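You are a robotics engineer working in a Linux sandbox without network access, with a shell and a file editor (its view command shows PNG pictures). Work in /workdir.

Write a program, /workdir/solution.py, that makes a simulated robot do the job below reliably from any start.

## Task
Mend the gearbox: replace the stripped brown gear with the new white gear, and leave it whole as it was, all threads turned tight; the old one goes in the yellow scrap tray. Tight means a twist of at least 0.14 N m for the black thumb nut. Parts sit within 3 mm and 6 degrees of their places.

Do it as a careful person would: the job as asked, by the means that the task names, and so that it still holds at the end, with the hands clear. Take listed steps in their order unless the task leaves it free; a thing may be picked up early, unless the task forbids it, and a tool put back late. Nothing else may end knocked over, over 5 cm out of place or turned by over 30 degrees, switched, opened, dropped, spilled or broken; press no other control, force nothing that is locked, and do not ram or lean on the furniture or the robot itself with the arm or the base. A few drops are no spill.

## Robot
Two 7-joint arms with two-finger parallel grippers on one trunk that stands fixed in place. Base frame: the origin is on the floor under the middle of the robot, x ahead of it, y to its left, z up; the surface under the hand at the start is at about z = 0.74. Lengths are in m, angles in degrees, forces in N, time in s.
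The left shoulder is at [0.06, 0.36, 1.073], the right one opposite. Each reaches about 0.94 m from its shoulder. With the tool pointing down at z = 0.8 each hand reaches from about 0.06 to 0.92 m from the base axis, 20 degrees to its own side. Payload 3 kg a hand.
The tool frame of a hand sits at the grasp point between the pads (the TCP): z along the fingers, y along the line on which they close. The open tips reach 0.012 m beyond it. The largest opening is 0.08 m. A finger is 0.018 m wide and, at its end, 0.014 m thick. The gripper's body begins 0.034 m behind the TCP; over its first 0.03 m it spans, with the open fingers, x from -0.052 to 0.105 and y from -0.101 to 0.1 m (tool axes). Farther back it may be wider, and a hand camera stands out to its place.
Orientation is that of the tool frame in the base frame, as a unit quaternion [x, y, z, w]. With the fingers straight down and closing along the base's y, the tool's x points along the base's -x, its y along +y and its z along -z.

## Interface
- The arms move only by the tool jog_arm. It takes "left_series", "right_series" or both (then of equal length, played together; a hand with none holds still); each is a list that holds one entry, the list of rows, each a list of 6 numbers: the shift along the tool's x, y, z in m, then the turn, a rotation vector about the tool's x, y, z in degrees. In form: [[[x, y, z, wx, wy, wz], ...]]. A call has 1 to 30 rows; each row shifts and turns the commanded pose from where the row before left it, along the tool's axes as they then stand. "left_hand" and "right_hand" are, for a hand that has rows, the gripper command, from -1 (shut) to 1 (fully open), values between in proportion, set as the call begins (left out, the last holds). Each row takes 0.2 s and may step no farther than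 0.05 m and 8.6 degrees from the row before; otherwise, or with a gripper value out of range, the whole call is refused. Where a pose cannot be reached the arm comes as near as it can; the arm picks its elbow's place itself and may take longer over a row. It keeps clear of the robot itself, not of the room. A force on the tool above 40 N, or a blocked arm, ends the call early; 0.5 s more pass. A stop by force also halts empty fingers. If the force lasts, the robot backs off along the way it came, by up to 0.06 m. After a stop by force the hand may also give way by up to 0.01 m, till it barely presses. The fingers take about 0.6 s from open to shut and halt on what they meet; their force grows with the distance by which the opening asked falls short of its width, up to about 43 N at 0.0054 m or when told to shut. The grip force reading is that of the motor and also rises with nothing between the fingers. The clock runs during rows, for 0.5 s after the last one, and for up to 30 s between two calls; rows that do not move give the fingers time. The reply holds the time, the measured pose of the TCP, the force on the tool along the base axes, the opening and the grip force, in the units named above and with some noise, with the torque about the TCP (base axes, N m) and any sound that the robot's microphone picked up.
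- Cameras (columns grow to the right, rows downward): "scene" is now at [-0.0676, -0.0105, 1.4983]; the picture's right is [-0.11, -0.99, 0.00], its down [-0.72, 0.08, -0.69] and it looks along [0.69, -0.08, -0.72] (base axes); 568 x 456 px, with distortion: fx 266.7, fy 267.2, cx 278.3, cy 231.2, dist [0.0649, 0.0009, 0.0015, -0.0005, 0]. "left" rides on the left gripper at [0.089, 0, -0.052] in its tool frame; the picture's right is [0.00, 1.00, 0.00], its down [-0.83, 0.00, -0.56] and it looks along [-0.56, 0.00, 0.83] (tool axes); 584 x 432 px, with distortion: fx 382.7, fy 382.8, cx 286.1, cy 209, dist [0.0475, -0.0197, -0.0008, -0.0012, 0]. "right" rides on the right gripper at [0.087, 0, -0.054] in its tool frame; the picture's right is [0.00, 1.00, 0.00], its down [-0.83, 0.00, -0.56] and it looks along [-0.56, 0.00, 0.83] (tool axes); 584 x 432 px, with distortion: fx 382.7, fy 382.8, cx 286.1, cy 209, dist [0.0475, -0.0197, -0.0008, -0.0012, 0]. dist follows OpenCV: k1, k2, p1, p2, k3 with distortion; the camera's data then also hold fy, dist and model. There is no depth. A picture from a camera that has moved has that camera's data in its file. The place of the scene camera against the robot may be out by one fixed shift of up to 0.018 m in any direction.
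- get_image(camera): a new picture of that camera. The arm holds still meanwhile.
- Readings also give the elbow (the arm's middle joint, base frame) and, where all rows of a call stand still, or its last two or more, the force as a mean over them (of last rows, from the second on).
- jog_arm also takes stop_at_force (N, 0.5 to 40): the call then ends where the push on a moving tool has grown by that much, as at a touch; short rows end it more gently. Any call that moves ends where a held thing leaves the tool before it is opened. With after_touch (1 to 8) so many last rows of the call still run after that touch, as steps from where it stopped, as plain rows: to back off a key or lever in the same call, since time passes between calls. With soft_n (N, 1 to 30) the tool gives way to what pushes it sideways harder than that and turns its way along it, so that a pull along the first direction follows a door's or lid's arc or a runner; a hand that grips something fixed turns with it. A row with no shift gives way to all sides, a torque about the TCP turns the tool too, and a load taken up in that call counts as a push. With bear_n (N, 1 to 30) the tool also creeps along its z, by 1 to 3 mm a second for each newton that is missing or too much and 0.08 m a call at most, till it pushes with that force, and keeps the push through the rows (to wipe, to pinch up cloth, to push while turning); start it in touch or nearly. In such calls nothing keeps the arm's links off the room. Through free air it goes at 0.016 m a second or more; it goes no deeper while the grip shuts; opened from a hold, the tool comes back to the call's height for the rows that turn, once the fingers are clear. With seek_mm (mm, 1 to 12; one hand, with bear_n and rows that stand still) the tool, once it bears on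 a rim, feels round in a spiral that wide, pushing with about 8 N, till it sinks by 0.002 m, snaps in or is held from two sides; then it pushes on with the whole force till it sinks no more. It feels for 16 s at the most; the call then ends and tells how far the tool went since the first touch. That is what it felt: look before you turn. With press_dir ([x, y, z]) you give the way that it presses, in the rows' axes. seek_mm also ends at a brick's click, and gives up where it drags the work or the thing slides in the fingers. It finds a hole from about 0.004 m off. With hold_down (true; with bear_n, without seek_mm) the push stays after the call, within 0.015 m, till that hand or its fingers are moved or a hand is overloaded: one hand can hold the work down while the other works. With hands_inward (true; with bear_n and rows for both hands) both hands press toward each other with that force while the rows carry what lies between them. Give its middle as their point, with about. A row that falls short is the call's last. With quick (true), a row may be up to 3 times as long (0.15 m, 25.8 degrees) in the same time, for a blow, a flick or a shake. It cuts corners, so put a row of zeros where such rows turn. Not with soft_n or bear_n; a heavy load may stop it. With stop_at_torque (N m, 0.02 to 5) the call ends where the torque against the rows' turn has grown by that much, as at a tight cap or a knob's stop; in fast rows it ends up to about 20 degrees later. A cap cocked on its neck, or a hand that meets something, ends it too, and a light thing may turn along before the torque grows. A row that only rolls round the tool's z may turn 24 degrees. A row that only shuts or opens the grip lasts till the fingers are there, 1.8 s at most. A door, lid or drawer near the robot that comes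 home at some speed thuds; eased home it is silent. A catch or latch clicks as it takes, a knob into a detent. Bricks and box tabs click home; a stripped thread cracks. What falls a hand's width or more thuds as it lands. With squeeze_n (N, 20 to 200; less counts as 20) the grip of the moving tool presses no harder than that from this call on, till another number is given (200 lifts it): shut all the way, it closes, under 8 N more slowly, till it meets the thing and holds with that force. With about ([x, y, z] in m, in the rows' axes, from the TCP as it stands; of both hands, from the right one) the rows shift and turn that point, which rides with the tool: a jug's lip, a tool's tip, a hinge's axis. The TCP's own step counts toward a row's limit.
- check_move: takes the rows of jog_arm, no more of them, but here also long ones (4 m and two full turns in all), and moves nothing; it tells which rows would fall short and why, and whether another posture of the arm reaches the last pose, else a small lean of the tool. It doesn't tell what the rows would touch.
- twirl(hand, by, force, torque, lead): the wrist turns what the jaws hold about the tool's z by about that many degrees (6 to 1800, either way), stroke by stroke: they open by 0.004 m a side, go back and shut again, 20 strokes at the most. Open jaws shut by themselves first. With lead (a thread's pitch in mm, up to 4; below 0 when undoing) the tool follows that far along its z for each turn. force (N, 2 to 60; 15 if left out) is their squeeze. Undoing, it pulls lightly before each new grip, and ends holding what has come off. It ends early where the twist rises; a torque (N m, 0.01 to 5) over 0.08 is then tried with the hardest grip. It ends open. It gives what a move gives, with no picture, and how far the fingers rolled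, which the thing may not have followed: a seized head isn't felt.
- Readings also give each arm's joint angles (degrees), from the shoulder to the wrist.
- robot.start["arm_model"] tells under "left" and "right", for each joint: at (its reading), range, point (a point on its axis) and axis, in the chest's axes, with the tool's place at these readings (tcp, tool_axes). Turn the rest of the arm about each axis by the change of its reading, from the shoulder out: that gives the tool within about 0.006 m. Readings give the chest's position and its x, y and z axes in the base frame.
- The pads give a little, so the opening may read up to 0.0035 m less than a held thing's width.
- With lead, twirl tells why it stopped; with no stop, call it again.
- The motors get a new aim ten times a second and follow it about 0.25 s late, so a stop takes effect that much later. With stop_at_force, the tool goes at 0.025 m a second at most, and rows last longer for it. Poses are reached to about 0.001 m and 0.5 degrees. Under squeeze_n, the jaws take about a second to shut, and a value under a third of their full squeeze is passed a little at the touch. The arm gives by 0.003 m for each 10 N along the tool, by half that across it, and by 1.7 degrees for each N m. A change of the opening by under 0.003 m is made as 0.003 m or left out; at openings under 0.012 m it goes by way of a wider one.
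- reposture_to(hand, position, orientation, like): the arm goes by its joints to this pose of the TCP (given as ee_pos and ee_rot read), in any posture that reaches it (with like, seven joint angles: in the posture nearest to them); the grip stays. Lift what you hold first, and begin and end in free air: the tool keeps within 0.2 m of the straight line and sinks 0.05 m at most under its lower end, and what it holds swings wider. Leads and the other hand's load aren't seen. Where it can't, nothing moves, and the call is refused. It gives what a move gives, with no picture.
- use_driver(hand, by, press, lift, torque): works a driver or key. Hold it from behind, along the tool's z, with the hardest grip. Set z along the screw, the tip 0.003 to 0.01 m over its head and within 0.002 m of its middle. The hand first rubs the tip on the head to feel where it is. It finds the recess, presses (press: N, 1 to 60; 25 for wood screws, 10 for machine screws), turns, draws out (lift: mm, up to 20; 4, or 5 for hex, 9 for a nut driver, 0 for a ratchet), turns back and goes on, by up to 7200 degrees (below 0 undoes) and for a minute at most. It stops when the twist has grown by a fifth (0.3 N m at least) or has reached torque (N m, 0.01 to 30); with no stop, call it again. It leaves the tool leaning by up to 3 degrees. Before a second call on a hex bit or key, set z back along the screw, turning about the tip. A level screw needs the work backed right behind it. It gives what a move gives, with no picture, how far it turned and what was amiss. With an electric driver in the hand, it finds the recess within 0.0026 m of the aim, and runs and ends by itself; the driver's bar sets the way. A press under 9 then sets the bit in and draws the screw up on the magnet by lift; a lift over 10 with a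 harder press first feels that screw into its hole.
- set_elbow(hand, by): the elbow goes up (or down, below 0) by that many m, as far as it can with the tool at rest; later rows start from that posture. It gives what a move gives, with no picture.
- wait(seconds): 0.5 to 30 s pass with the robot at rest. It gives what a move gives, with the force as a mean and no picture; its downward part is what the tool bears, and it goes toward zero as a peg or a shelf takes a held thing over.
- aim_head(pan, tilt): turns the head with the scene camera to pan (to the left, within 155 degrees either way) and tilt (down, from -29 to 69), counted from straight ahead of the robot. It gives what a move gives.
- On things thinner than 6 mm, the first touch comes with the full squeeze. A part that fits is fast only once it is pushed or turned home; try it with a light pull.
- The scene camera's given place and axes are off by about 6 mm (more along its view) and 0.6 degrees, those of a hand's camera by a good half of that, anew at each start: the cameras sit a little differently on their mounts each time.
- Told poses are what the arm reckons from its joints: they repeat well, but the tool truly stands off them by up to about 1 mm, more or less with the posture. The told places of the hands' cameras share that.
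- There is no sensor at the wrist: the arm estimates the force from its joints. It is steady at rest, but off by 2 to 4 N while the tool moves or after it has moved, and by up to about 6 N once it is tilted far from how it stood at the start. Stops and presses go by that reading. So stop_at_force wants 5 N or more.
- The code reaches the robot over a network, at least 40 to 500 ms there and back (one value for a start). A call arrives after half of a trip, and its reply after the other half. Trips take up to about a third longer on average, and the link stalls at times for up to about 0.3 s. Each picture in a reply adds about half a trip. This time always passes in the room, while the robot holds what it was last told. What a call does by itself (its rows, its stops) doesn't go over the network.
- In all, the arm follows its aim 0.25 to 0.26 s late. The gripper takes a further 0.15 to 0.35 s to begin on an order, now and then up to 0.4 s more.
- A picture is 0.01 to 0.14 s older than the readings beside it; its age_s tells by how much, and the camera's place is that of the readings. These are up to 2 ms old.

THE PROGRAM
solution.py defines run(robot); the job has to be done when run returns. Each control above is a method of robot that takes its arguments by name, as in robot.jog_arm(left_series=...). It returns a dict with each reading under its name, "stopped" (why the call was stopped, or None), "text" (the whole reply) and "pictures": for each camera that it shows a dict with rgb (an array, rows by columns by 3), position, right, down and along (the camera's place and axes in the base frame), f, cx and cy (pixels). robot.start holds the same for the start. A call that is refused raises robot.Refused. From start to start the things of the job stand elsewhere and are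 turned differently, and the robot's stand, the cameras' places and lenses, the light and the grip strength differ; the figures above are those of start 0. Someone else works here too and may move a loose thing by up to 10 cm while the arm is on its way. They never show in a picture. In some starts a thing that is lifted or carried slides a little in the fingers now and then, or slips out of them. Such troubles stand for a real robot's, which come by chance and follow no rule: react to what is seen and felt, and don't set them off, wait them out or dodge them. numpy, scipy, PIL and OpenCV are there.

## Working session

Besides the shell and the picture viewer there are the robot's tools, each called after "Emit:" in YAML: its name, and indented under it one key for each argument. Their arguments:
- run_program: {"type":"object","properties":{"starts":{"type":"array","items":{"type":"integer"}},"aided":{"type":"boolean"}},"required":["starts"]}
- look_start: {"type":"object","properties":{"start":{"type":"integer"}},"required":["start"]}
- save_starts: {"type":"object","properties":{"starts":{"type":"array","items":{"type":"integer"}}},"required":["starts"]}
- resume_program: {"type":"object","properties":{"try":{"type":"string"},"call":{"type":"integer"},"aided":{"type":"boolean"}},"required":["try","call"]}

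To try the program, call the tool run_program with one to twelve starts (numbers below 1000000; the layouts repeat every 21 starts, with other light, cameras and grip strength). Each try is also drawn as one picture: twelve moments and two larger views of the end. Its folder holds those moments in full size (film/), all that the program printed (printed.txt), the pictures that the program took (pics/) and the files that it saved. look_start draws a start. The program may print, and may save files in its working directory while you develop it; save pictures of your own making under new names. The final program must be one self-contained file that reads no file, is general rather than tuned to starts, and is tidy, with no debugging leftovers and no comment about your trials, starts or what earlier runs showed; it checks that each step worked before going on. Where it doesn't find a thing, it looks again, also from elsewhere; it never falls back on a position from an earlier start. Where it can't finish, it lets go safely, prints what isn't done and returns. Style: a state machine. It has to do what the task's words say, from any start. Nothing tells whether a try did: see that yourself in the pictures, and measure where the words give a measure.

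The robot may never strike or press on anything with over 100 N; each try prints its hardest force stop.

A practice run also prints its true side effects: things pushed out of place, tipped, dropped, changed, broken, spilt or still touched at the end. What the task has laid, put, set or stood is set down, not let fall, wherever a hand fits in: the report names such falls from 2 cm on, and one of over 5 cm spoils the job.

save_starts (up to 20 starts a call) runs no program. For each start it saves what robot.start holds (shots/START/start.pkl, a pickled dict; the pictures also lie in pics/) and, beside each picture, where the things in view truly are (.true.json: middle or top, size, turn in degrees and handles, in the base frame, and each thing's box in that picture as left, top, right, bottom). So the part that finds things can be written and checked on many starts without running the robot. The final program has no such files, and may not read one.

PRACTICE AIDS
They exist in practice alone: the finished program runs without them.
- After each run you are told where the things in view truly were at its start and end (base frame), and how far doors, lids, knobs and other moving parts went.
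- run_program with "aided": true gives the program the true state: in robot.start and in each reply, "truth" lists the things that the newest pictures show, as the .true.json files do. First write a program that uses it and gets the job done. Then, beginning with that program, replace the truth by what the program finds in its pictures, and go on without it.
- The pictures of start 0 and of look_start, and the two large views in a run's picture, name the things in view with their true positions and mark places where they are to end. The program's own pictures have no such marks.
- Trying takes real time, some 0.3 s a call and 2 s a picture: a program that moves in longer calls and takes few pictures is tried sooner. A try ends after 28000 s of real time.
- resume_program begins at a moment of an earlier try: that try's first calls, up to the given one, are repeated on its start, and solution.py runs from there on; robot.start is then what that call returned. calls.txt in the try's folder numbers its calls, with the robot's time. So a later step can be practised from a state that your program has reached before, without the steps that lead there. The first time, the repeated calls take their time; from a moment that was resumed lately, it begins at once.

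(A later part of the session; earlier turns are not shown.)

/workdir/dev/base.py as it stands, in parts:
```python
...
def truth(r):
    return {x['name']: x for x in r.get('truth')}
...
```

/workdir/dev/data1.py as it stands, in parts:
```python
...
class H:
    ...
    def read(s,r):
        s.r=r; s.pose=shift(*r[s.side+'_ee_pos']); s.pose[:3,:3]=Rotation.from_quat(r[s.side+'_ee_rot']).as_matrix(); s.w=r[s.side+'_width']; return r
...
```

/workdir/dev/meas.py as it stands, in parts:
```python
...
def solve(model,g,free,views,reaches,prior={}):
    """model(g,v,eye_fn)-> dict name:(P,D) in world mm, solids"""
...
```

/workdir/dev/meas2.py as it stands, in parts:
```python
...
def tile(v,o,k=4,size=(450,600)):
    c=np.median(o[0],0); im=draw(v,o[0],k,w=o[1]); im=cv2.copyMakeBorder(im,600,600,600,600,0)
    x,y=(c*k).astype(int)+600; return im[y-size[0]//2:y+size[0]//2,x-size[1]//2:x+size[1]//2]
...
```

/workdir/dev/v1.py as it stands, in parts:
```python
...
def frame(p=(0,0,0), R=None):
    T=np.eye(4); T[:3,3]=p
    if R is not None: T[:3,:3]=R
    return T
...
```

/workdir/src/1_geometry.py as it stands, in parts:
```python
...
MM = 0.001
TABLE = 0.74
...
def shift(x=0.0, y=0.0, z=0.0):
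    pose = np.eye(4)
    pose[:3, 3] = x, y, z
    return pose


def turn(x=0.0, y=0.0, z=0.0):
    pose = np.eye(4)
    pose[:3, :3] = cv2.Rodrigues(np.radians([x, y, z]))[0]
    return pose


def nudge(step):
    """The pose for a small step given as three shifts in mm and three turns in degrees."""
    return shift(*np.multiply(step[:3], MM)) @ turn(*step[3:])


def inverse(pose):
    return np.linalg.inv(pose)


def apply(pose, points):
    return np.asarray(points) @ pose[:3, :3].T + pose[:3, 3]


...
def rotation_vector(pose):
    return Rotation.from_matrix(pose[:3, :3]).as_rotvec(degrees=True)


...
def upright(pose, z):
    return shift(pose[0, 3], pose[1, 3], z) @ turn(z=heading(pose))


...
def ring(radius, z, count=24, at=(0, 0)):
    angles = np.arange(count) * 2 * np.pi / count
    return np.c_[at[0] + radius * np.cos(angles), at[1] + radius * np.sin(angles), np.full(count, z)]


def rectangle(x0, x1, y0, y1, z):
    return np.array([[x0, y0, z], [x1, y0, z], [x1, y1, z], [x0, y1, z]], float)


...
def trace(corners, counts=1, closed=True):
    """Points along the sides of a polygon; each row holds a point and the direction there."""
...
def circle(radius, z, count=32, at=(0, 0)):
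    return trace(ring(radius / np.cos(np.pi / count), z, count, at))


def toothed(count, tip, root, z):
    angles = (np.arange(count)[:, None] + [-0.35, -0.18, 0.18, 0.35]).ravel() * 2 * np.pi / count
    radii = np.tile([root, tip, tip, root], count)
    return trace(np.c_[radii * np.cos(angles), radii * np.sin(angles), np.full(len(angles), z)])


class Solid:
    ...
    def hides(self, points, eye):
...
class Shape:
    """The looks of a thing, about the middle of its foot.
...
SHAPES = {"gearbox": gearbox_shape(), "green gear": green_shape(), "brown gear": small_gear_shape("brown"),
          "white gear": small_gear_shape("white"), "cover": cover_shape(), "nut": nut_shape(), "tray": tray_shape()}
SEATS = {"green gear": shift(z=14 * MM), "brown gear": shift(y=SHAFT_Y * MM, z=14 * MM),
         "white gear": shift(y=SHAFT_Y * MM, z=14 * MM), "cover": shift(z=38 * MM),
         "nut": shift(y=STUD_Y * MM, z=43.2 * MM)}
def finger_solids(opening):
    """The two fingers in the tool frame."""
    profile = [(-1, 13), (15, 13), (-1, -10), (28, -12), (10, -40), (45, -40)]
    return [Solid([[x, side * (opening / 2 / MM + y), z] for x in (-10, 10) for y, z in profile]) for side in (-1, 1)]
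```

```bash
cd /workdir && cat > src/2_vision.py <<'E'

# ---------------------------------------------------------------------------- pictures

CELL = 2 * MM
GRID_X, GRID_Y = np.arange(0.35, 1.05, CELL), np.arange(-0.65, 0.65, CELL)
GRID = np.stack(np.meshgrid(GRID_X, GRID_Y, indexing="ij"), axis=-1)


def cells(points):
    """The rows and columns of the table's grid under these points."""
    index = np.round((points[..., :2] - GRID[0, 0]) / CELL).astype(int)
    return np.clip(index[..., 0], 0, len(GRID_X) - 1), np.clip(index[..., 1], 0, len(GRID_Y) - 1)


def sample(image, pixels, outside=0.0):
    return cv2.remap(image, pixels.astype(np.float32), None, cv2.INTER_LINEAR, borderValue=outside)


def above(value, threshold, softness):
    return np.clip(0.5 + (value - threshold) / (2 * softness), 0, 1)


class View:
    """A picture from a hand's camera, with the pose and the opening of that hand."""

    def __init__(self, picture, hand):
        self.rgb = picture["rgb"].astype(np.float32)
        self.focal = np.array([picture["f"], picture.get("fy", picture["f"])])
        self.centre = np.array([picture["cx"], picture["cy"]])
        self.distortion = np.array(picture.get("dist", np.zeros(5)))
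        self.told = shift(*picture["position"])
        axes = np.array([picture["right"], picture["down"], picture["along"]]).T
        self.told[:3, :3] = Rotation.from_matrix(axes).as_matrix()
        self.hand, self.tool, self.fingers = hand, hand.pose, finger_solids(hand.opening)

    @property
    def camera(self):
        return self.told @ self.hand.mount

    @property
    def eye(self):
        return self.camera[:3, 3]

    def pixels(self, points, camera=None):
        seen = apply(inverse(self.camera if camera is None else camera), points)
        depth = np.maximum(seen[..., 2], 0.01)
        x, y = seen[..., 0] / depth, seen[..., 1] / depth
        k1, k2, p1, p2, k3 = self.distortion
        r2 = np.minimum(x * x + y * y, 2.5)
        radial = 1 + r2 * (k1 + r2 * (k2 + r2 * k3))
        bent = [x * radial + 2 * p1 * x * y + p2 * (r2 + 2 * x * x),
                y * radial + 2 * p2 * x * y + p1 * (r2 + 2 * y * y)]
        return np.stack(bent, axis=-1) * self.focal + self.centre

    def shows(self, points, scene):
        """Which of the points lie in the picture, hidden neither by the fingers nor by the scene."""
        pixels = self.pixels(points)
        shown = ((pixels > 4) & (pixels < np.array(self.rgb.shape[1::-1]) - 5)).all(axis=1)
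        blockers = [(self.tool, self.fingers)] + [(pose, SHAPES[name].solids) for name, pose in scene.items()]
        for pose, solids in blockers:
            local, eye = apply(inverse(pose), points), apply(inverse(pose), self.eye)
            for solid in solids:
                shown &= ~solid.hides(local, eye)
        return shown

    def uncovered(self, scene):
        """A mask of the pixels that show neither the fingers nor a thing of the scene."""
        mask = np.ones(self.rgb.shape[:2], np.uint8)
        blockers = [(self.tool, self.fingers)] + [(pose, SHAPES[name].bodies) for name, pose in scene.items()]
        for pose, solids in blockers:
            for solid in solids:
                corners = np.clip(self.pixels(apply(pose, solid.corners)), -5000, 5000)
                cv2.fillConvexPoly(mask, cv2.convexHull(corners.astype(np.int32)), 0)
        return cv2.erode(mask, np.ones((7, 7), np.uint8)).astype(np.float32)

    def from_above(self, image, z):
        """An image laid out on the table's grid, as if all that it shows were at height z."""
        return sample(image, self.pixels(np.dstack([GRID, np.full(GRID.shape[:2], z)])))

    @cached_property
    def slopes(self):
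        """The colour gradients along columns and rows, relative to the brightness."""
        smooth = cv2.GaussianBlur(self.rgb, (0, 0), 0.8)
        level = 32 * (cv2.GaussianBlur(smooth.mean(axis=2), (0, 0), 1.5)[..., None] + 15)
        return cv2.Scharr(smooth, -1, 1, 0), cv2.Scharr(smooth, -1, 0, 1), level

    def crossing(self, pixels, normals):
        """At each pixel, the gradient across an edge with that normal, and how clear an edge it is."""
        by_column, by_row, level = self.slopes
        gx, gy = (cv2.remap(slope, pixels.astype(np.float32), None, cv2.INTER_CUBIC) for slope in (by_column, by_row))
        nx, ny = normals[..., :1], normals[..., 1:]
        across = np.linalg.norm(gx * nx + gy * ny, axis=-1)
        along = np.linalg.norm(gx * ny - gy * nx, axis=-1)
        return across, np.maximum(across - 0.7 * along, 0) / sample(level, pixels, 1e4)

    def nearest_edges(self, pixels, normals, reach):
        """How far along each normal the best edge within reach lies, and how much it counts."""
        steps = np.arange(-reach - 0.5, reach + 0.6, 0.5)
        across, clearness = self.crossing(pixels[:, None] + normals[:, None] * steps[:, None], normals[:, None])
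        peaks = (across[:, 1:-1] >= across[:, :-2]) & (across[:, 1:-1] > across[:, 2:])
        scores = peaks * np.sqrt(clearness[:, 1:-1]) * np.exp(-(steps[1:-1] / reach) ** 2)
        rows, best = np.arange(len(pixels)), scores.argmax(axis=1) + 1
        before, top, after = (across[rows, best + k] for k in (-1, 0, 1))
        offsets = steps[best] + 0.25 * np.clip((before - after) / np.minimum(before - 2 * top + after, -1e-6), -1, 1)
        return offsets, np.clip((clearness[rows, best] - 0.012) / 0.05, 0, 1) * (scores.max(axis=1) > 0)

    @cached_property
    def tones(self):
        """Lightness, redness and blueness of each pixel, on a log scale, against the table's wood."""
        logs = np.log(cv2.GaussianBlur(self.rgb, (0, 0), 0.8) + 10)
        tones = np.dstack([logs[..., 1], logs[..., 0] - logs[..., 1], logs[..., 2] - logs[..., 1]])
        light, red, blue = tones[::2, ::2].reshape(-1, 3).T
        woody = (red > 0.04) & (red < 0.4) & (blue < -0.08) & (blue > -0.55) & (light > 4.2)
        wood = np.median(np.c_[light, red, blue][woody], axis=0) if woody.any() else np.array([5.3, 0.17, -0.25])
        return np.moveaxis(tones - wood.astype(np.float32), 2, 0)


# ---------------------------------------------------------------------------- measuring by outlines

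def least_squares(misses, weights, spread, tolerance):
    """The step that best removes the misses, outliers aside, and is likely within that spread."""
    spread = np.maximum(spread, 1e-4)
    start = misses(np.zeros(len(spread)))
    slopes = np.array([(misses(0.01 * unit) - start) / 0.01 for unit in np.eye(len(spread))]).T
    step = np.zeros(len(spread))
    for _ in range(6):
        trust = weights / (1 + ((start + slopes @ step) / tolerance) ** 2)
        normal = (slopes * trust[:, None]).T @ slopes + np.diag(1 / spread ** 2)
        step = np.linalg.solve(normal, -(slopes * trust[:, None]).T @ start)
    return step


class Outline:
    """The edges that a view shows of some things which move as one; the first lends its frame."""

    def __init__(self, view, scene, names):
        self.view, self.pose = view, scene[names[0]]
        rows = []
        for name in names:
            local = SHAPES[name].outline(apply(inverse(scene[name]), view.eye))
            relative = inverse(self.pose) @ scene[name]
            rows.append(np.c_[apply(relative, local[:, :3]), local[:, 3:] @ relative[:3, :3].T])
        rows = np.vstack(rows)
        shown = view.shows(apply(self.pose, rows[:, :3]), scene)
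        self.points, self.directions, self.enough = rows[shown, :3], rows[shown, 3:], shown.sum() >= 25

    def project(self, pose):
        pixels = self.view.pixels(apply(pose, self.points))
        along = self.view.pixels(apply(pose, self.points + 1e-5 * self.directions)) - pixels
        return pixels, along[:, ::-1] * [-1, 1] / np.linalg.norm(along, axis=1, keepdims=True)

    def search(self, moves, turns):
        """The pose that lies best on edges, of those that one of the moves and one of the turns give."""
        best, best_score = self.pose, 0.0
        for turned in (self.pose @ turn(z=angle) for angle in turns):
            pixels = self.view.pixels(apply(turned, self.points) + moves[:, None])
            clearness = self.view.crossing(pixels, self.project(turned)[1])[1]
            scores = (clearness / (clearness + 0.03)).mean(axis=1)
            if scores.max() > best_score:
                best, best_score = shift(*moves[scores.argmax()]) @ turned, scores.max()
        return best

    def match(self, reach):
        """Pair each point with the edge beside it."""
        pixels, self.normals = self.project(self.pose)
        offsets, self.weights = self.view.nearest_edges(pixels, self.normals, reach)
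        self.targets = pixels + self.normals * offsets[:, None]
        self.quality = np.mean((self.weights > 0.1) & (np.abs(offsets) < 0.8))

    def misses(self, pose, camera=None):
        return ((self.view.pixels(apply(pose, self.points), camera) - self.targets) * self.normals).sum(axis=1)


def moved(scene, names, pose):
    """The scene with the first of these things at a new pose and the others carried along."""
    change = pose @ inverse(scene[names[0]])
    return {name: change @ old if name in names else old for name, old in scene.items()}


def lattice(first, second, reach, step):
    """Moves in the plane of two directions, out to that reach."""
    steps = np.arange(-round(reach / step), round(reach / step) + 1) * step
    return np.array([a * np.asarray(first) + b * np.asarray(second) for a, b in product(steps, steps)
                     if np.hypot(a, b) <= reach * 1.05])


def measure(view, scene, names, spread, moves, turns=None):
    """Search for the things' outline among the moves, then fit it; None if too little of it shows."""
    outline = Outline(view, scene, names)
    if not outline.enough:
        return None
    if turns is None:
        shape = SHAPES[names[0]]
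        turns = np.unique(np.arange(-3, 3) * shape.period / 6) if shape.is_round else np.arange(-3, 3.1, 1)
    pose = outline.search(moves, turns)
    for reach in (3.0, 2.0, 2.0, 1.5, None):
        outline = Outline(view, moved(scene, names, pose), names)
        if not outline.enough:
            return None
        outline.match(reach or 1.5)
        if reach:
            pose = pose @ nudge(least_squares(lambda step: outline.misses(outline.pose @ nudge(step)),
                                              outline.weights, spread, max(0.4, reach / 4)))
    return outline


def calibrate(outlines, gearbox):
    """How a camera sits on its mount, and where the gearbox stands, from views of it at several attitudes."""
    mount, count = np.zeros(6), len(outlines)
    gearbox = upright(gearbox, TABLE)
    spread = np.r_[[4, 4, 4, 0.4, 0.4, 0.4], [20, 20, 2, 0.05, 0.05, 5], np.tile([0.15] * 3 + [0.04] * 3, count)]
    weights = np.concatenate([outline.weights for outline in outlines])

    def misses(values):
        return np.concatenate([outline.misses(gearbox @ nudge(values[6:12]) @ nudge(play),
                                              outline.view.told @ nudge(values[:6]))
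                               for outline, play in zip(outlines, values[12:].reshape(count, 6))])

    values = np.zeros(len(spread))
    for tolerance in (20.0, 1.0, 0.4):
        values = least_squares(lambda new: misses(values) + slopes_at(misses, values) @ (new - values), weights, spread, tolerance)
    return nudge(values[:6]), gearbox @ nudge(values[6:12])
E
python3 - <<'E'
import re
s=open('/workdir/src/2_vision.py').read()
old=s[s.index('def least_squares'):s.index('class Outline')]
new='''def least_squares(misses, weights, spread, tolerance, guess=None):
    """The values that best remove the misses, outliers aside, and are likely within that spread of zero."""
    spread = np.maximum(spread, 1e-4)
    values = guess = np.zeros(len(spread)) if guess is None else guess
    start = misses(guess)
    slopes = np.array([(misses(guess + 0.01 * unit) - start) / 0.01 for unit in np.eye(len(spread))]).T
    start = start - slopes @ guess
    for _ in range(6):
        trusted = slopes.T * weights / (1 + ((start + slopes @ values) / tolerance) ** 2)
        values = np.linalg.solve(trusted @ slopes + np.diag(1 / spread ** 2), -trusted @ start)
    return values


'''
s=s.replace(old,new)
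s=s.replace("values = least_squares(lambda new: misses(values) + slopes_at(misses, values) @ (new - values), weights, spread, tolerance)","values = least_squares(misses, weights, spread, tolerance, values)")
s=s.replace("mount, count = np.zeros(6), len(outlines)","count = len(outlines)")
open('/workdir/src/2_vision.py','w').write(s)
E
cat > dev/off.py <<'E'
"""offline helpers"""
import glob,pickle,json,time,sys,types
src=''.join(open(f).read() for f in sorted(glob.glob('/workdir/src/[0-9]*.py')))
exec(compile(src,'src','exec'))
np.set_printoptions(suppress=True,linewidth=200,precision=2)
def fake(side='left'): return types.SimpleNamespace(mount=np.eye(4),side=side,pose=np.eye(4),opening=0.08)
def load(f,h):
    d=pickle.load(open(f,'rb')); h.pose=shift(*d['p']); h.pose[:3,:3]=d['R']; h.opening=d['w']
    v=View(d['P'],h); v.truth={t['name']:t for t in d.get('truth') or []}; v.name=f; return v
def start_view(s,side,h=None):
    h=h or fake(side); d=pickle.load(open(f'/workdir/shots/{s}/start.pkl','rb'))
    h.pose=shift(*d[side+'_ee_pos']); h.pose[:3,:3]=Rotation.from_quat(d[side+'_ee_rot']).as_matrix(); h.opening=d[side+'_width']
    v=View(d['pictures'][side],h); v.name=f'{s}{side}'; return v
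def start_truth(s):
    T={}
    for f in glob.glob(f'/workdir/shots/{s}/pics/*.true.json'):
        for t in json.load(open(f))['things']: T[t['name']]=t
    return T
def closed(box,names=('green gear','brown gear','cover','nut')): return {'gearbox':box,**{n:box@SEATS[n] for n in names}}
def vec(T): return np.r_[T[:3,3]*1000,rotation_vector(T)]
def draw(v,outs,k=2):
    img=cv2.resize(v.rgb[...,::-1],None,fx=k,fy=k,interpolation=cv2.INTER_CUBIC); img=(255*(img.clip(0,255)/255.)**0.7).astype(np.uint8)
    for o in outs:
        if o is None: continue
        uv=o.project(o.pose)[0]; ok=(o.weights>0.1)&(abs(o.misses(o.pose))<0.8)
        for u,g in zip(uv,ok): cv2.circle(img,tuple(np.round(((u+0.5)*k-0.5)*8).astype(int)),8,(0,0,255) if g else (255,0,0),-1,cv2.LINE_AA,3)
    return img
E
cat > dev/t1.py <<'E'
from off import *
ims=[]; M={}
for s in (2,3,4,7,10,12):
    T=start_truth(s); box=shift(*T['large green gear']['centre'][:2],TABLE)
    for side in ('left','right'):
        h=fake(side); outs=[]; t=time.time()
        for i in range(3):
            v=load(f'../runs/011_start{s}/v_{side}_cal{i}.pkl',h)
            sc=closed(box); names=['gearbox','cover','nut']
            o=measure(v,sc,names,[5,5,5,1,1,2],lattice((1,0,0),(0,1,0),0.014,0.001),[0])
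            o=measure(v,moved(sc,names,o.pose),names,[5,5,5,1,1,2],lattice((1,0,0),(0,1,0),0.002,0.0005),[0]); outs.append(o)
        h.mount,b=calibrate(outs,outs[1].pose); M[s,side]=(h.mount,b)
        print(s,side,[round(o.quality,2) for o in outs],'mount',vec(h.mount),'box',vec(inverse(box)@b),'per view',[vec(inverse(b)@o.view.camera@inverse(o.view.told)@o.pose)[:3] for o in outs],round(time.time()-t,1))
        if s in (3,10) and side=='left':
            h.mount=np.eye(4); ims.append(np.hstack([draw(o.view,[o])[100:700,250:900] for o in outs]))
cv2.imwrite('../tmp/a.png',np.vstack(ims)); pickle.dump(M,open('mounts.pkl','wb'))
E
cd dev && python3 t1.py
```

```text
2 left [np.float64(0.52), np.float64(0.69), np.float64(0.73)] mount [ 3.23 -2.53  1.44  0.36  0.08  0.4 ] box [-0.04  0.03 -0.07 -0.    0.02  0.05] per view [array([-0.2 , -1.49, -1.68]), array([-0.1 ,  0.03,  0.13]), array([-0.06,  0.02,  0.11])] 0.6
2 right [np.float64(0.74), np.float64(0.63), np.float64(0.34)] mount [-1.02 -2.05  4.51  0.09 -0.04 -0.14] box [ 0.6   0.06 -0.74  0.01  0.    0.29] per view [array([-0.1 ,  0.1 ,  0.09]), array([ 0.18, -0.2 ,  0.02]), array([-1.01,  5.59, -6.11])] 0.5
3 left [np.float64(0.62), np.float64(0.65), np.float64(0.68)] mount [-0.61  2.96  1.97 -0.2   0.2   0.19] box [-0.13 -0.41 -0.37  0.01  0.02  0.23] per view [array([-0.29,  0.12,  0.13]), array([ 0.39, -0.02, -0.26]), array([-0.13, -0.02,  0.25])] 0.5
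3 right [np.float64(0.8), np.float64(0.63), np.float64(0.61)] mount [ 0.84  0.08  1.82  0.39  0.49 -0.28] box [-0.39  0.61  0.59  0.04 -0.01  0.43] per view [array([-0.08, -0.09, -0.13]), array([-0.01,  0.25, -0.  ]), array([ 0.2 , -0.2 ,  0.22])] 0.5
4 left [np.float64(0.64), np.float64(0.63), np.float64(0.66)] mount [-4.77 -1.85 -0.59 -0.26  0.37  0.13] box [ 0.07 -0.35 -0.5   0.    0.02  0.02] per view [array([-0.27, -0.1 , -0.26]), array([0.07, 0.22, 0.2 ]), array([-0.03, -0.13, -0.07])] 0.5
4 right [np.float64(0.82), np.float64(0.66), np.float64(0.63)] mount [-1.89  2.85 -1.65  0.01 -0.02  0.02] box [ 0.27  0.06 -0.5  -0.02  0.03  0.22] per view [array([-0.08, -0.13, -0.04]), array([-0.03,  0.2 , -0.05]), array([-0.01, -0.18,  0.25])] 0.5
7 left [np.float64(0.59), np.float64(0.63), np.float64(0.7)] mount [ 3.28 -4.19 -1.72  0.01  0.04 -0.08] box [-0.07  0.3   0.35  0.01 -0.01 -0.23] per view [array([0.18, 0.07, 0.02]), array([-0.04, -0.11, -0.05]), array([ 0.05,  0.07, -0.07])] 0.5
7 right [np.float64(0.77), np.float64(0.68), np.float64(0.64)] mount [ 0.73 -2.12  1.5   0.21  0.25 -0.08] box [-0.47  0.37 -0.71  0.02  0.01  0.12] per view [array([-0.1 , -0.03, -0.24]), array([ 0.13,  0.08, -0.1 ]), array([-0.25, -0.34,  0.91])] 0.5
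10 left [np.float64(0.43), np.float64(0.32), np.float64(0.64)] mount [-0.82  3.32 -3.5  -0.24  0.21  0.11] box [-0.23  1.02  0.88  0.02 -0.   -0.2 ] per view [array([0.59, 4.63, 3.94]), array([-3.2 , -0.73,  4.18]), array([ 0.05,  0.15, -0.12])] 0.5
10 right [np.float64(0.81), np.float64(0.36), np.float64(0.65)] mount [ 0.88 -3.24  3.07 -0.41  0.28  0.12] box [-0.97  0.77  0.25  0.    0.   -0.16] per view [array([ 0.16, -0.1 , -0.45]), array([ 2.43,  4.98, -4.1 ]), array([-0.09, -0.28,  0.74])] 0.5
12 left [np.float64(0.69), np.float64(0.7), np.float64(0.69)] mount [-1.83  0.38  0.62 -0.09  0.2   0.05] box [-0.86 -1.31  1.06 -0.01  0.03 -0.12] per view [array([-0.26, -0.01,  0.1 ]), array([0.01, 0.03, 0.05]), array([-0.02,  0.01, -0.16])] 0.5
12 right [np.float64(0.8), np.float64(0.65), np.float64(0.67)] mount [ 2.56  3.8  -2.58  0.03 -0.16  0.24] box [-0.35 -0.56 -0.19 -0.01  0.01  0.06] per view [array([ 0.01,  0.04, -0.09]), array([ 0.46,  0.03, -0.44]), array([-0.33, -0.22,  0.6 ])] 0.5
```

```bash
cd /workdir && python3 - <<'E'
s=open('src/2_vision.py').read()
a=s.index('    @cached_property\n    def slopes'); b=s.index('    @cached_property\n    def tones')
s=s[:a]+'''    @cached_property
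    def slopes(self):
        """The colour gradients along columns and along rows, and the brightness about each pixel."""
        smooth = cv2.GaussianBlur(self.rgb, (0, 0), 0.8)
        level = cv2.GaussianBlur(smooth.mean(axis=2), (0, 0), 1.5) + 15
        return cv2.Scharr(smooth, -1, 1, 0) / 32, cv2.Scharr(smooth, -1, 0, 1) / 32, level

    @cached_property
    def edge_map(self):
        """For each pixel and each of eight normals: from 0 to 1, how clear an edge lies there."""
        angles = np.arange(8) * np.pi / 8
        clearness = np.dstack([crossing(*self.slopes, np.cos(a), np.sin(a))[1] for a in angles.astype(np.float32)])
        return clearness / (clearness + 0.03)

    def nearest_edges(self, pixels, normals, reach):
        """How far along each normal the best edge within reach lies, and how much it counts."""
        steps = np.arange(-reach - 0.5, reach + 0.6, 0.5)
        probes = (pixels[:, None] + normals[:, None] * steps[:, None]).astype(np.float32)
        slopes = [cv2.remap(slope, probes, None, cv2.INTER_CUBIC, borderMode=cv2.BORDER_REPLICATE) for slope in self.slopes]
        across, clearness = crossing(*slopes, normals[:, None, :1], normals[:, None, 1:])
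        peaks = (across[:, 1:-1] >= across[:, :-2]) & (across[:, 1:-1] > across[:, 2:])
        scores = peaks * np.sqrt(clearness[:, 1:-1]) * np.exp(-(steps[1:-1] / reach) ** 2)
        rows, best = np.arange(len(pixels)), scores.argmax(axis=1) + 1
        before, top, after = (across[rows, best + k] for k in (-1, 0, 1))
        offsets = steps[best] + 0.25 * np.clip((before - after) / np.minimum(before - 2 * top + after, -1e-6), -1, 1)
        return offsets, np.clip((clearness[rows, best] - 0.012) / 0.05, 0, 1) * (scores.max(axis=1) > 0)

'''+s[b:]
s=s.replace('''class View:''','''def crossing(by_column, by_row, level, nx, ny):
    """The colour gradient across an edge with the normal nx, ny, and how clear an edge that makes."""
    across = np.linalg.norm(by_column * nx + by_row * ny, axis=-1)
    along = np.linalg.norm(by_column * ny - by_row * nx, axis=-1)
    return across, np.maximum(across - 0.7 * along, 0) / level


class View:''')
a=s.index('    def search(self'); b=s.index('    def match(self')
s=s[:a]+'''    def search(self, moves, turns):
        """The pose that lies best on edges, of those that one of the moves and one of the turns give."""
        best, best_score = self.pose, 0.0
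        some = slice(None, None, 1 + len(self.points) // 400)
        for turned in (self.pose @ turn(z=angle) for angle in turns):
            normals = self.project(turned)[1][some]
            bins = np.round(np.arctan2(normals[:, 1], normals[:, 0]) * 8 / np.pi).astype(int) % 8
            pixels = self.view.pixels(apply(turned, self.points[some]) + moves[:, None]).round().astype(int)
            pixels = np.clip(pixels, 0, np.array(self.view.rgb.shape[1::-1]) - 1)
            scores = self.view.edge_map[pixels[..., 1], pixels[..., 0], bins].mean(axis=1)
            if scores.max() > best_score:
                best, best_score = shift(*moves[scores.argmax()]) @ turned, scores.max()
        return best

'''+s[b:]
a=s.index('def lattice'); b=s.index('def measure')
s=s[:a]+'''def lattice(*spans):
    """All the moves that some spans give; a span is a direction, a reach and a step, in mm."""
    axes = [np.arange(-round(reach / step), round(reach / step) + 1)[:, None] * step * MM * np.asarray(direction)
            / np.linalg.norm(direction) for direction, reach, step in spans]
    return np.array([sum(parts) for parts in product(*axes)])


def level_moves(reach, step):
    return ((1, 0, 0), reach, step), ((0, 1, 0), reach, step)


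'''+s[b:]
open('src/2_vision.py','w').write(s)
t=open('dev/t1.py').read()
t=t.replace("""lattice((1,0,0),(0,1,0),0.014,0.001),[0])
            o=measure(v,moved(sc,names,o.pose),names,[5,5,5,1,1,2],lattice((1,0,0),(0,1,0),0.002,0.0005),[0]);""","""lattice(*level_moves(12,1),(box[:3,3]-v.eye,9,3)),[0]);""").replace("[round(o.quality,2) for o in outs]","np.array([o.quality for o in outs])").replace("[vec(inverse(b)@o.view.camera@inverse(o.view.told)@o.pose)[:3] for o in outs]","np.array([vec(inverse(b)@o.view.camera@inverse(o.view.told)@o.pose)[:3] for o in outs]).ravel()")
open('dev/t1.py','w').write(t)
E
cd dev && python3 t1.py
```

```text
2 left [0.67 0.68 0.74] mount [ 3.62 -2.52  1.28  0.3  -0.02  0.46] box [-0.04  0.13  0.18  0.   -0.   -0.03] per view [ 0.11 -0.01 -0.28 -0.09  0.02  0.12 -0.03  0.    0.12] 0.8
2 right [0.75 0.64 0.54] mount [-0.95 -1.1   4.6   0.26 -0.06 -0.04] box [ 0.93  0.02 -0.38  0.03  0.02  0.16] per view [-0.14  0.01 -0.08  0.02  0.02  0.01 -0.02 -0.01  0.12] 0.7
3 left [0.62 0.66 0.66] mount [-0.63  3.06  1.69 -0.23  0.23  0.04] box [-0.11 -0.44 -0.04  0.01  0.02  0.4 ] per view [-0.31  0.12  0.14  0.22 -0.07 -0.2  -0.08  0.    0.23] 0.8
3 right [0.8  0.62 0.61] mount [ 0.85  0.08  1.82  0.4   0.49 -0.28] box [-0.38  0.61  0.59  0.04 -0.01  0.43] per view [-0.08 -0.09 -0.13 -0.    0.25 -0.01  0.19 -0.19  0.22] 0.7
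4 left [0.64 0.63 0.66] mount [-4.76 -1.84 -0.57 -0.26  0.37  0.14] box [ 0.07 -0.35 -0.52  0.    0.02  0.01] per view [-0.27 -0.1  -0.26  0.09  0.22  0.19 -0.03 -0.12 -0.08] 0.7
4 right [0.82 0.66 0.63] mount [-1.88  2.85 -1.65  0.01 -0.02  0.02] box [ 0.27  0.06 -0.5  -0.02  0.03  0.22] per view [-0.08 -0.13 -0.04 -0.02  0.2  -0.06 -0.   -0.19  0.26] 0.8
7 left [0.59 0.63 0.7 ] mount [ 3.28 -4.04 -1.87  0.03  0.04 -0.05] box [-0.07  0.29  0.5   0.01 -0.01 -0.26] per view [ 0.18  0.09  0.06  0.07 -0.24 -0.19  0.03  0.08 -0.04] 0.7
7 right [0.78 0.69 0.64] mount [ 0.7  -2.12  1.49  0.21  0.26 -0.09] box [-0.47  0.37 -0.7   0.02  0.01  0.13] per view [-0.1  -0.03 -0.25  0.14  0.08 -0.1  -0.25 -0.33  0.9 ] 0.7
10 left [0.64 0.72 0.66] mount [-1.64  2.68 -3.13 -0.19  0.38 -0.01] box [-0.33  0.64 -0.23  0.04  0.01 -0.04] per view [-0.31  0.02 -0.39  0.02 -0.03 -0.   -0.02 -0.01  0.21] 0.8
10 right [0.81 0.68 0.65] mount [ 1.   -3.14  3.38 -0.29  0.28 -0.11] box [-0.91  0.78 -0.29  0.02  0.01  0.09] per view [ 0.02  0.01 -0.33  0.34  0.18 -0.43 -0.2  -0.32  0.94] 0.7
12 left [0.69 0.7  0.7 ] mount [-1.81  0.38  0.63 -0.09  0.2   0.05] box [-0.85 -1.31  1.06 -0.01  0.03 -0.12] per view [-0.26 -0.01  0.1   0.01  0.04  0.05 -0.01  0.02 -0.2 ] 0.7
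12 right [0.8  0.65 0.67] mount [ 2.56  3.8  -2.58  0.03 -0.16  0.24] box [-0.35 -0.56 -0.19 -0.01  0.01  0.06] per view [ 0.01  0.04 -0.09  0.45  0.03 -0.44 -0.33 -0.22  0.6 ] 0.7
```

View /workdir/tmp/a.png

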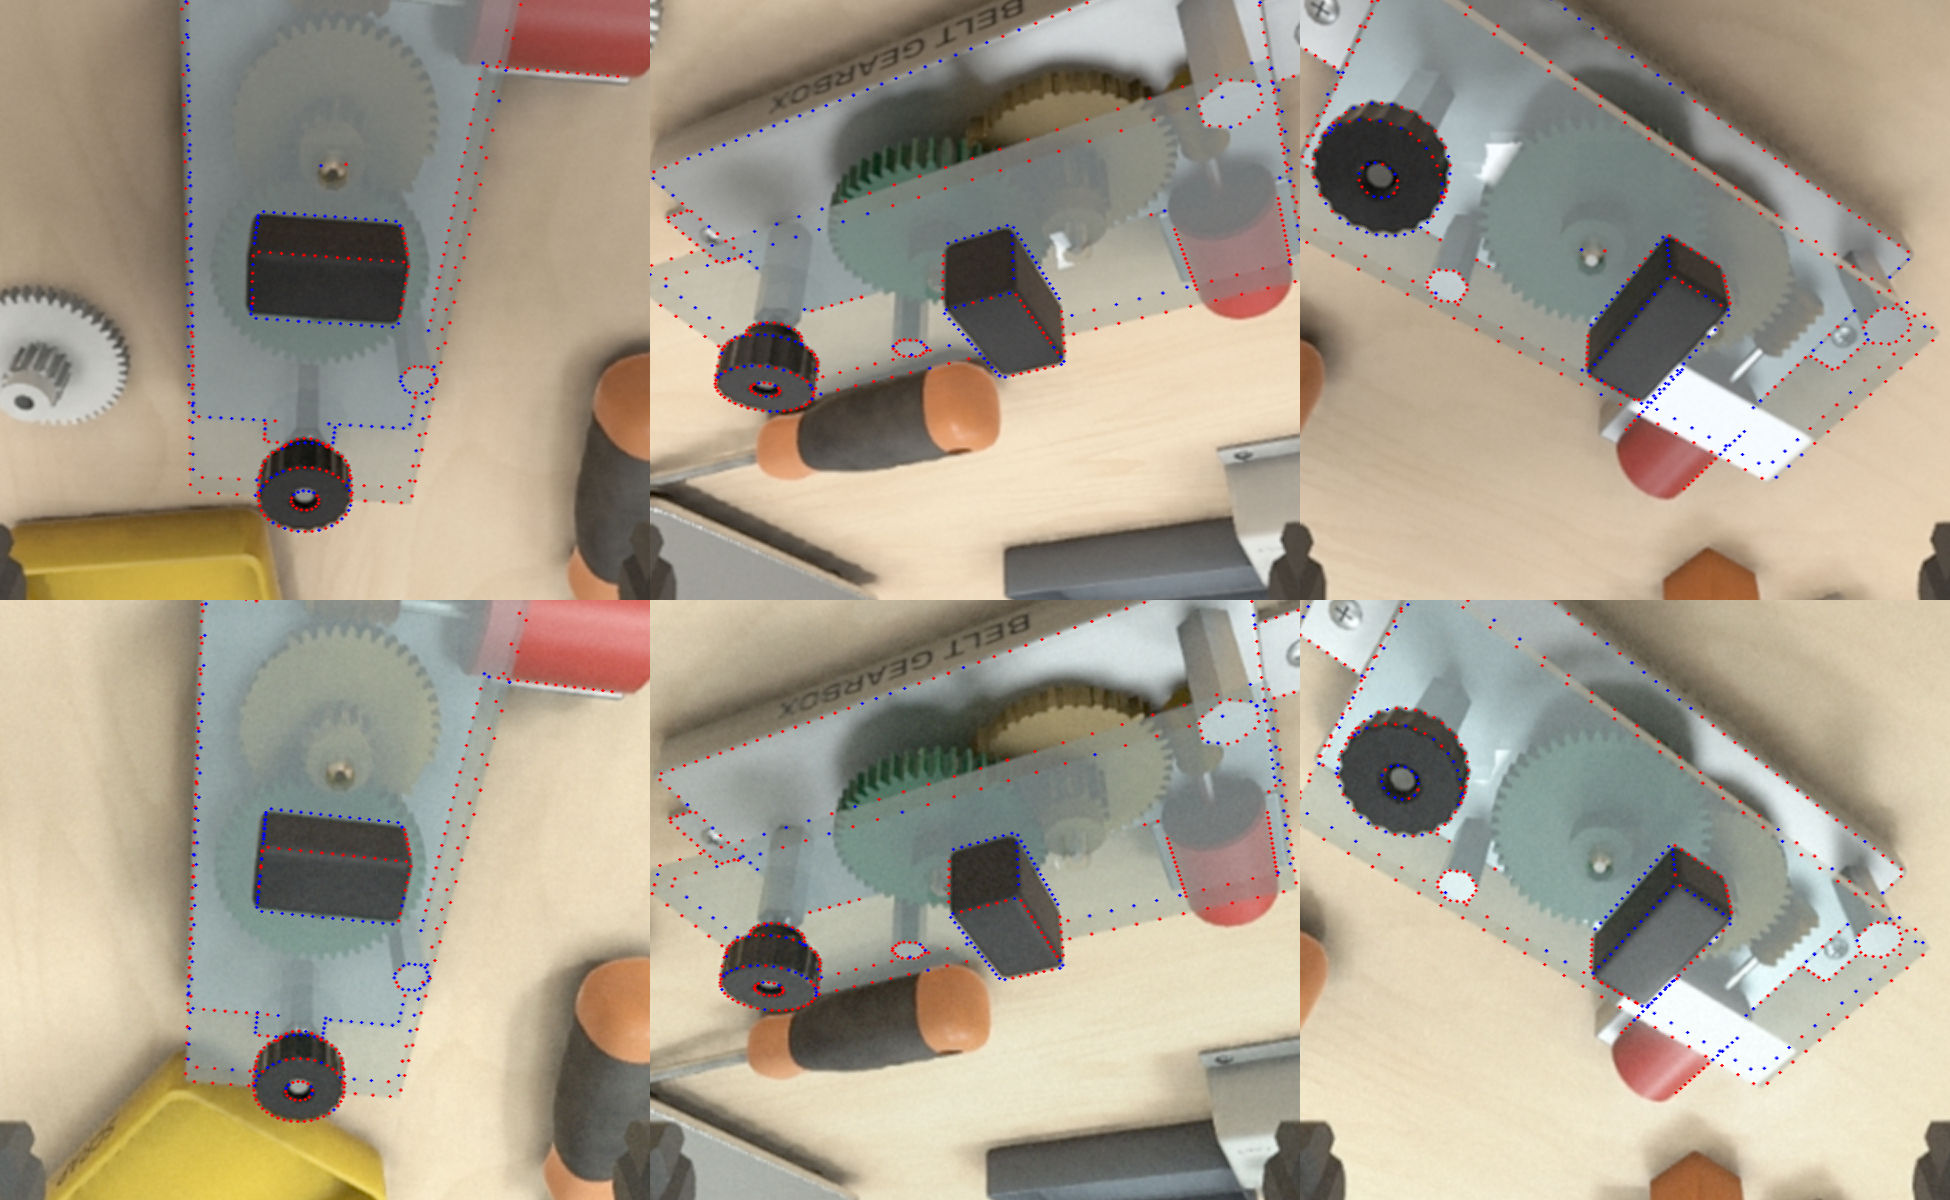

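```bash
cd /workdir/dev && cat > t2.py <<'E'
from off import *
import off
M=pickle.load(open('mounts.pkl','rb'))
P0=dict(px0=-31.3,px1=31.3,py0=-60,py1=74.1,pz=12,tx=10.7,ty0=-77,ty1=90.7,tz=3,s1r=4.57,s1x=25,s1y=-21,s2r=5.55,s2x=-21,s2y=65,my=59,mz=18,mr=11.85,
  cx=28,cy0=-57.2,cy1=72,ct=5.2,ha=14,hb0=8.2,hb1=22.6,hh=21,nr=10.6,nh=13.8,nl=6,nb=3.2,nc=6.3,ns=10.85,ny=-43,gt=24.9,gr=22.9,gz=15,gp=0,shr=2.45)
def shapes(g):
    g=types.SimpleNamespace(**g)
    plate=rectangle(g.px0,g.px1,g.py0,g.py1,g.pz)
    tabs=[[[-g.tx,y0,g.tz],[-g.tx,y1,g.tz],[g.tx,y1,g.tz],[g.tx,y0,g.tz]] for y0,y1 in ((-60,g.ty0),(74.1,g.ty1))]
    posts=[ring(g.s1r,38,6,(g.s1x,g.s1y)),ring(g.s2r,38,6,(g.s2x,g.s2y))]
    pane,handle=rectangle(-g.cx,g.cx,g.cy0,g.cy1,38+g.ct),rectangle(-g.ha,g.ha,g.hb0,g.hb1,38+g.hh)
    lo=pane.copy(); lo[:,2]=38; hl=handle.copy(); hl[:,2]=38+g.ct; at=(0,g.ny)
    gt=toothed(48,g.gt,g.gr,14+g.gz); R=turn(z=g.gp); gt=np.c_[apply(R,gt[:,:3]),apply(R,gt[:,3:])]
    L={'plate':trace(plate,[20,40]),'tabs':np.vstack([trace(t,8,False) for t in tabs]),'posts':np.vstack([trace(t,3) for t in posts]),'panetop':trace(pane,[12,24]),'panelo':trace(lo,[12,24]),'htop':trace(handle,[14,8]),'hlo':trace(hl,[14,8]),
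       'hv':np.vstack([trace([c-[0,0,2],c-[0,0,14]],6,False) for c in handle]),'nrim':circle(g.nr,43+g.nh,40,at),'nlow':circle(g.nr,43+g.nl,40,at),'nbore':circle(g.nb,43+g.nh,16,at),'ncol':circle(g.nc,43,24,at),'green':gt}
    rods={'motor':((29,g.my,g.mz),(58,g.my,g.mz),g.mr),'nside':((0,g.ny,49.5),(0,g.ny,56.3),g.ns)}
    S=Shape(list(L.values()),[],[],rods=list(rods.values()))
    names=np.concatenate([[n]*len(v) for n,v in L.items()]+[['motor']*28,['nside']*6])
    return S,names
for gam in (1.0,2.2):
    views=[]
    for (s,side),(mount,b) in M.items():
        for i in range(3):
            h=fake(side); h.mount=mount; v=load(f'../runs/011_start{s}/v_{side}_cal{i}.pkl',h)
            v.rgb=(255*(v.rgb/255)**gam).astype(np.float32); views.append([v,b.copy()])
    g=dict(P0); keys=list(g)
    for reach in (2.5,2,1.5,1.5):
        S,names=shapes(g); Sd=[shapes({**g,k:g[k]+0.01})[0] for k in keys]
        H=np.diag([1/1.0**2]*len(keys)); rhs=-np.array([g[k]-P0[k] for k in keys]); R=[];N=[];W=[]
        for item in views:
            v,b=item; eye=apply(inverse(b),v.eye); rows=S.outline(eye)
            shown=v.shows(apply(b,rows[:,:3]),closed(b))
            o=Outline.__new__(Outline); o.view=v;o.pose=b;o.points=rows[shown,:3];o.directions=rows[shown,3:]
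            o.match(reach); st=least_squares(lambda x:o.misses(b@nudge(x)),o.weights,[1,1,1,.3,.3,.3],0.4); b=item[1]=o.pose=b@nudge(st); o.match(reach)
            r=o.misses(b); Jp=np.array([(o.misses(b@nudge(0.01*u))-r)/0.01 for u in np.eye(6)]).T; J=[]
            for sd in Sd:
                o.points=sd.outline(eye)[shown,:3]; J.append((o.misses(b)-r)/0.01)
            J=np.array(J).T; w=o.weights/(1+(r/0.5)**2)
            A=(Jp.T*w)@Jp+np.diag(1/np.array([.3,.3,.3,.1,.1,.1])**2); B=(Jp.T*w)@J
            H+=(J.T*w)@J-B.T@np.linalg.solve(A,B); rhs+=-(J.T*w)@r+B.T@np.linalg.solve(A,(Jp.T*w)@r)
            R.append(r);N.append(names[shown]);W.append(o.weights)
        d=np.linalg.solve(H,rhs)
        for k,x in zip(keys,d): g[k]+=x
    R,N,W=map(np.concatenate,(R,N,W))
    print('gamma',gam,'quality',np.mean((W>.1)&(abs(R)<.8)).round(3),' '.join(f'{k}={g[k]:.2f}' for k in keys))
    print('  ',' '.join(f'{n}:{np.median(abs(R[(N==n)&(W>.1)])):.2f}/{(W[N==n]>.1).mean():.1f}' for n in dict.fromkeys(N)))
E
python3 t2.py
```

```text
gamma 1.0 quality 0.735 px0=-31.45 px1=31.37 py0=-60.13 py1=74.32 pz=11.65 tx=10.76 ty0=-76.70 ty1=90.70 tz=2.86 s1r=4.54 s1x=25.08 s1y=-21.02 s2r=5.55 s2x=-21.01 s2y=65.00 my=59.07 mz=17.96 mr=11.84 cx=28.08 cy0=-57.08 cy1=72.03 ct=5.10 ha=14.28 hb0=8.78 hb1=22.41 hh=20.48 nr=10.63 nh=13.26 nl=5.68 nb=3.20 nc=6.43 ns=10.79 ny=-43.01 gt=24.89 gr=22.95 gz=14.97 gp=0.02 shr=2.45
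   plate:0.29/0.9 tabs:0.15/0.9 posts:0.15/0.9 panetop:0.17/0.9 panelo:0.21/0.7 htop:0.38/0.9 hlo:0.77/1.0 hv:0.28/0.8 nrim:0.40/0.9 nlow:0.45/1.0 ncol:0.16/0.9 green:0.21/0.7 motor:0.14/0.9 nside:0.15/1.0
gamma 2.2 quality 0.754 px0=-31.37 px1=31.32 py0=-60.09 py1=74.30 pz=11.65 tx=10.69 ty0=-76.68 ty1=90.68 tz=2.87 s1r=4.50 s1x=25.08 s1y=-21.01 s2r=5.52 s2x=-21.02 s2y=65.02 my=59.09 mz=17.86 mr=11.94 cx=28.07 cy0=-57.08 cy1=72.04 ct=5.11 ha=14.40 hb0=8.69 hb1=22.43 hh=20.53 nr=10.71 nh=13.41 nl=5.60 nb=3.20 nc=6.62 ns=10.91 ny=-42.99 gt=24.89 gr=22.92 gz=15.01 gp=0.00 shr=2.45
   plate:0.31/0.9 tabs:0.17/0.9 posts:0.14/0.9 panetop:0.16/0.9 panelo:0.20/0.8 htop:0.35/0.9 hlo:0.57/0.9 hv:0.32/0.7 nrim:0.36/0.8 nlow:0.42/0.9 ncol:0.20/0.9 green:0.20/0.8 motor:0.15/0.9 nside:0.14/1.0
```

```bash
cd /workdir/dev && sed -i "s/gp=0,shr=2.45)/gp=0,hz=5,ha2=14.3,hc0=8.6,hc1=22.4,nr2=10.6)/; s/hl=handle.copy(); hl\[:,2\]=38+g.ct;/hl=rectangle(-g.ha2,g.ha2,g.hc0,g.hc1,38+g.hz);/; s/for c in handle\])/for c in hl+[0,0,16]])/; s/circle(g.nr,43+g.nl/circle(g.nr2,43+g.nl/; s/for gam in (1.0,2.2)/for gam in (1.0,)/" t2.py && python3 t2.py
cat > t3.py <<'E'
from off import *
M=pickle.load(open('mounts.pkl','rb')); tiles=[]
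for s in (2,3,4,7,10,12):
    for f in sorted(glob.glob(f'../runs/011_start{s}/v_*_[wlcp][hiau][iftr]*.pkl')):
        if 'cal' in f or '1.pkl' in f: continue
        side=f.split('v_')[1].split('_')[0]; h=fake(side); h.mount,b=M[s,side]; v=load(f,h)
        t=v.truth['new white gear']; p=shift(*t['centre'][:2],t['foot_top_z'][0]); sc={'white gear':p,**closed(b)}
        t0=time.time(); o=measure(v,sc,['white gear'],[3,3,2,3,3,5],lattice(*level_moves(4,0.5)))
        print(s,f.split('_')[-1][:-4],len(o.points),round(o.quality,2),vec(o.pose)-vec(p),'in hand',vec(inverse(v.tool@turn(y=180))@o.pose)[:5],round(time.time()-t0,2))
        if s in (3,10) and 'put' not in f:
            c=(o.project(o.pose)[0].mean(0)*3).astype(int); im=cv2.copyMakeBorder(draw(v,[o],3),300,300,300,300,0); tiles.append(im[c[1]+70:c[1]+480,c[0]:c[0]+600])
cv2.imwrite('../tmp/a.png',np.vstack([np.hstack(tiles[:3]),np.hstack(tiles[3:6])]))
E
python3 t3.py
```

```text
gamma 1.0 quality 0.74 px0=-31.46 px1=31.35 py0=-60.13 py1=74.32 pz=11.64 tx=10.76 ty0=-76.70 ty1=90.71 tz=2.82 s1r=4.54 s1x=25.06 s1y=-21.02 s2r=5.55 s2x=-21.01 s2y=64.97 my=59.06 mz=17.92 mr=11.84 cx=28.09 cy0=-57.08 cy1=72.02 ct=5.00 ha=14.26 hb0=8.80 hb1=22.40 hh=20.49 nr=10.59 nh=13.27 nl=5.89 nb=3.20 nc=6.43 ns=10.79 ny=-42.99 gt=24.88 gr=22.95 gz=14.97 gp=0.01 hz=5.88 ha2=14.51 hc0=8.78 hc1=22.42 nr2=10.76
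   plate:0.30/0.9 tabs:0.15/0.9 posts:0.15/0.9 panetop:0.15/0.9 panelo:0.21/0.7 htop:0.51/0.9 hlo:0.17/1.0 hv:0.33/0.8 nrim:0.42/0.9 nlow:0.39/1.0 ncol:0.16/1.0 green:0.21/0.7 motor:0.14/0.9 nside:0.14/1.0
2 carry0 114 0.75 [-0.33  0.02  0.49 -0.21 -0.37 -5.  ] in hand [  0.12   0.33 -23.61  -0.27  -0.29] 0.14
2 lift0 114 0.75 [-0.71  0.3   0.55 -0.46 -0.28 -5.01] in hand [ -0.37   0.2  -23.75  -0.19  -0.11] 0.12
2 put0 230 0.92 [ 0.17  0.36  0.36  0.04  0.31 -4.78] in hand [  0.25   0.44 -93.44  -0.13   0.54] 0.12
2 white0 230 0.93 [ 0.13 -0.04  0.22  0.04  0.31  3.3 ] in hand [  0.26   0.35 -93.68   0.11   0.31] 0.12
3 carry0 116 0.75 [-0.09 -0.39  0.8   0.07  0.51  1.83] in hand [ -0.64  -0.79 -23.8   -0.19   0.4 ] 0.11
3 lift0 114 0.76 [-0.9  -0.95  0.69 -0.34  0.68  1.38] in hand [ -0.66  -0.36 -23.82  -0.05   0.56] 0.12
3 put0 230 0.95 [-0.14 -0.32  0.04  0.19 -0.05  1.54] in hand [  0.68  -0.67 -94.07   0.55   0.11] 0.14
3 white0 230 0.95 [-0.72 -0.38  0.16  0.18 -0.06  1.37] in hand [ -0.51  -1.12 -94.54   0.19  -0.01] 0.13
4 carry0 113 0.81 [ 0.03 -0.02  0.4  -0.32 -0.74 -1.57] in hand [ -0.07  -0.4  -24.    -0.79  -0.23] 0.13
4 lift0 116 0.8 [-0.1  -0.04 -0.37 -0.96 -0.53 -2.16] in hand [ -0.34  -0.86 -24.47  -1.04  -0.48] 0.13
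4 put0 230 0.91 [-0.22  0.77 -0.28 -0.08  0.31 -1.8 ] in hand [  1.02  -0.35 -93.78   0.08   0.55] 0.15
4 white0 230 0.9 [-0.01 -0.32 -0.34 -0.14  0.3  -1.85] in hand [ -0.24  -0.02 -95.14   0.02   0.55] 0.14
7 carry0 115 0.65 [-0.12  0.22  0.97 -0.   -0.22 -4.05] in hand [ -0.3    0.61 -22.83  -0.07  -0.23] 0.13
7 lift0 112 0.66 [ 0.46  0.52  0.83 -0.41 -0.88 -4.15] in hand [  0.71   0.5  -22.77  -0.34  -0.95] 0.12
7 put0 230 0.93 [ 0.21  1.02  0.82 -0.03  0.21 -3.78] in hand [  0.48   1.29 -93.18   0.04   0.2 ] 0.13
7 white0 230 0.94 [ 0.09  0.18  0.68  0.01  0.29 -3.62] in hand [  0.05  -0.03 -93.52  -0.16   0.17] 0.13
10 carry0 118 0.69 [-0.22  0.65  0.04  0.07  0.09 -3.67] in hand [ -1.4    0.22 -24.16  -0.06   0.21] 0.12
10 lift0 117 0.79 [-1.11  0.31  0.12  0.41  0.25 -4.33] in hand [ -1.35   0.4  -23.48   0.02   0.41] 0.12
10 put0 230 0.93 [-0.23  0.55  0.17  0.11  0.22 -4.12] in hand [  0.18   0.5  -93.83   0.07   0.58] 0.14
10 white0 230 0.94 [-0.55  0.36 -0.02  0.07  0.21 -3.59] in hand [ -0.92   0.64 -93.52   0.15   0.34] 0.13
12 carry0 109 0.66 [-1.81 -1.84  1.85  0.2   0.24 -0.02] in hand [ -0.62  -0.57 -21.35   0.29   0.38] 0.13
12 lift0 107 0.68 [-1.39 -0.94  1.76  0.43 -0.12  0.34] in hand [ -0.18  -0.6  -21.04   0.44   0.06] 0.12
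12 put0 230 0.96 [-0.75 -1.66  1.33  0.06  0.27  0.58] in hand [ -1.53  -0.97 -92.27   0.02   0.39] 0.13
12 white0 230 0.94 [-0.27 -1.36  1.14 -0.02  0.24  0.59] in hand [ -0.37  -1.61 -93.56  -0.06   0.24] 0.13
```

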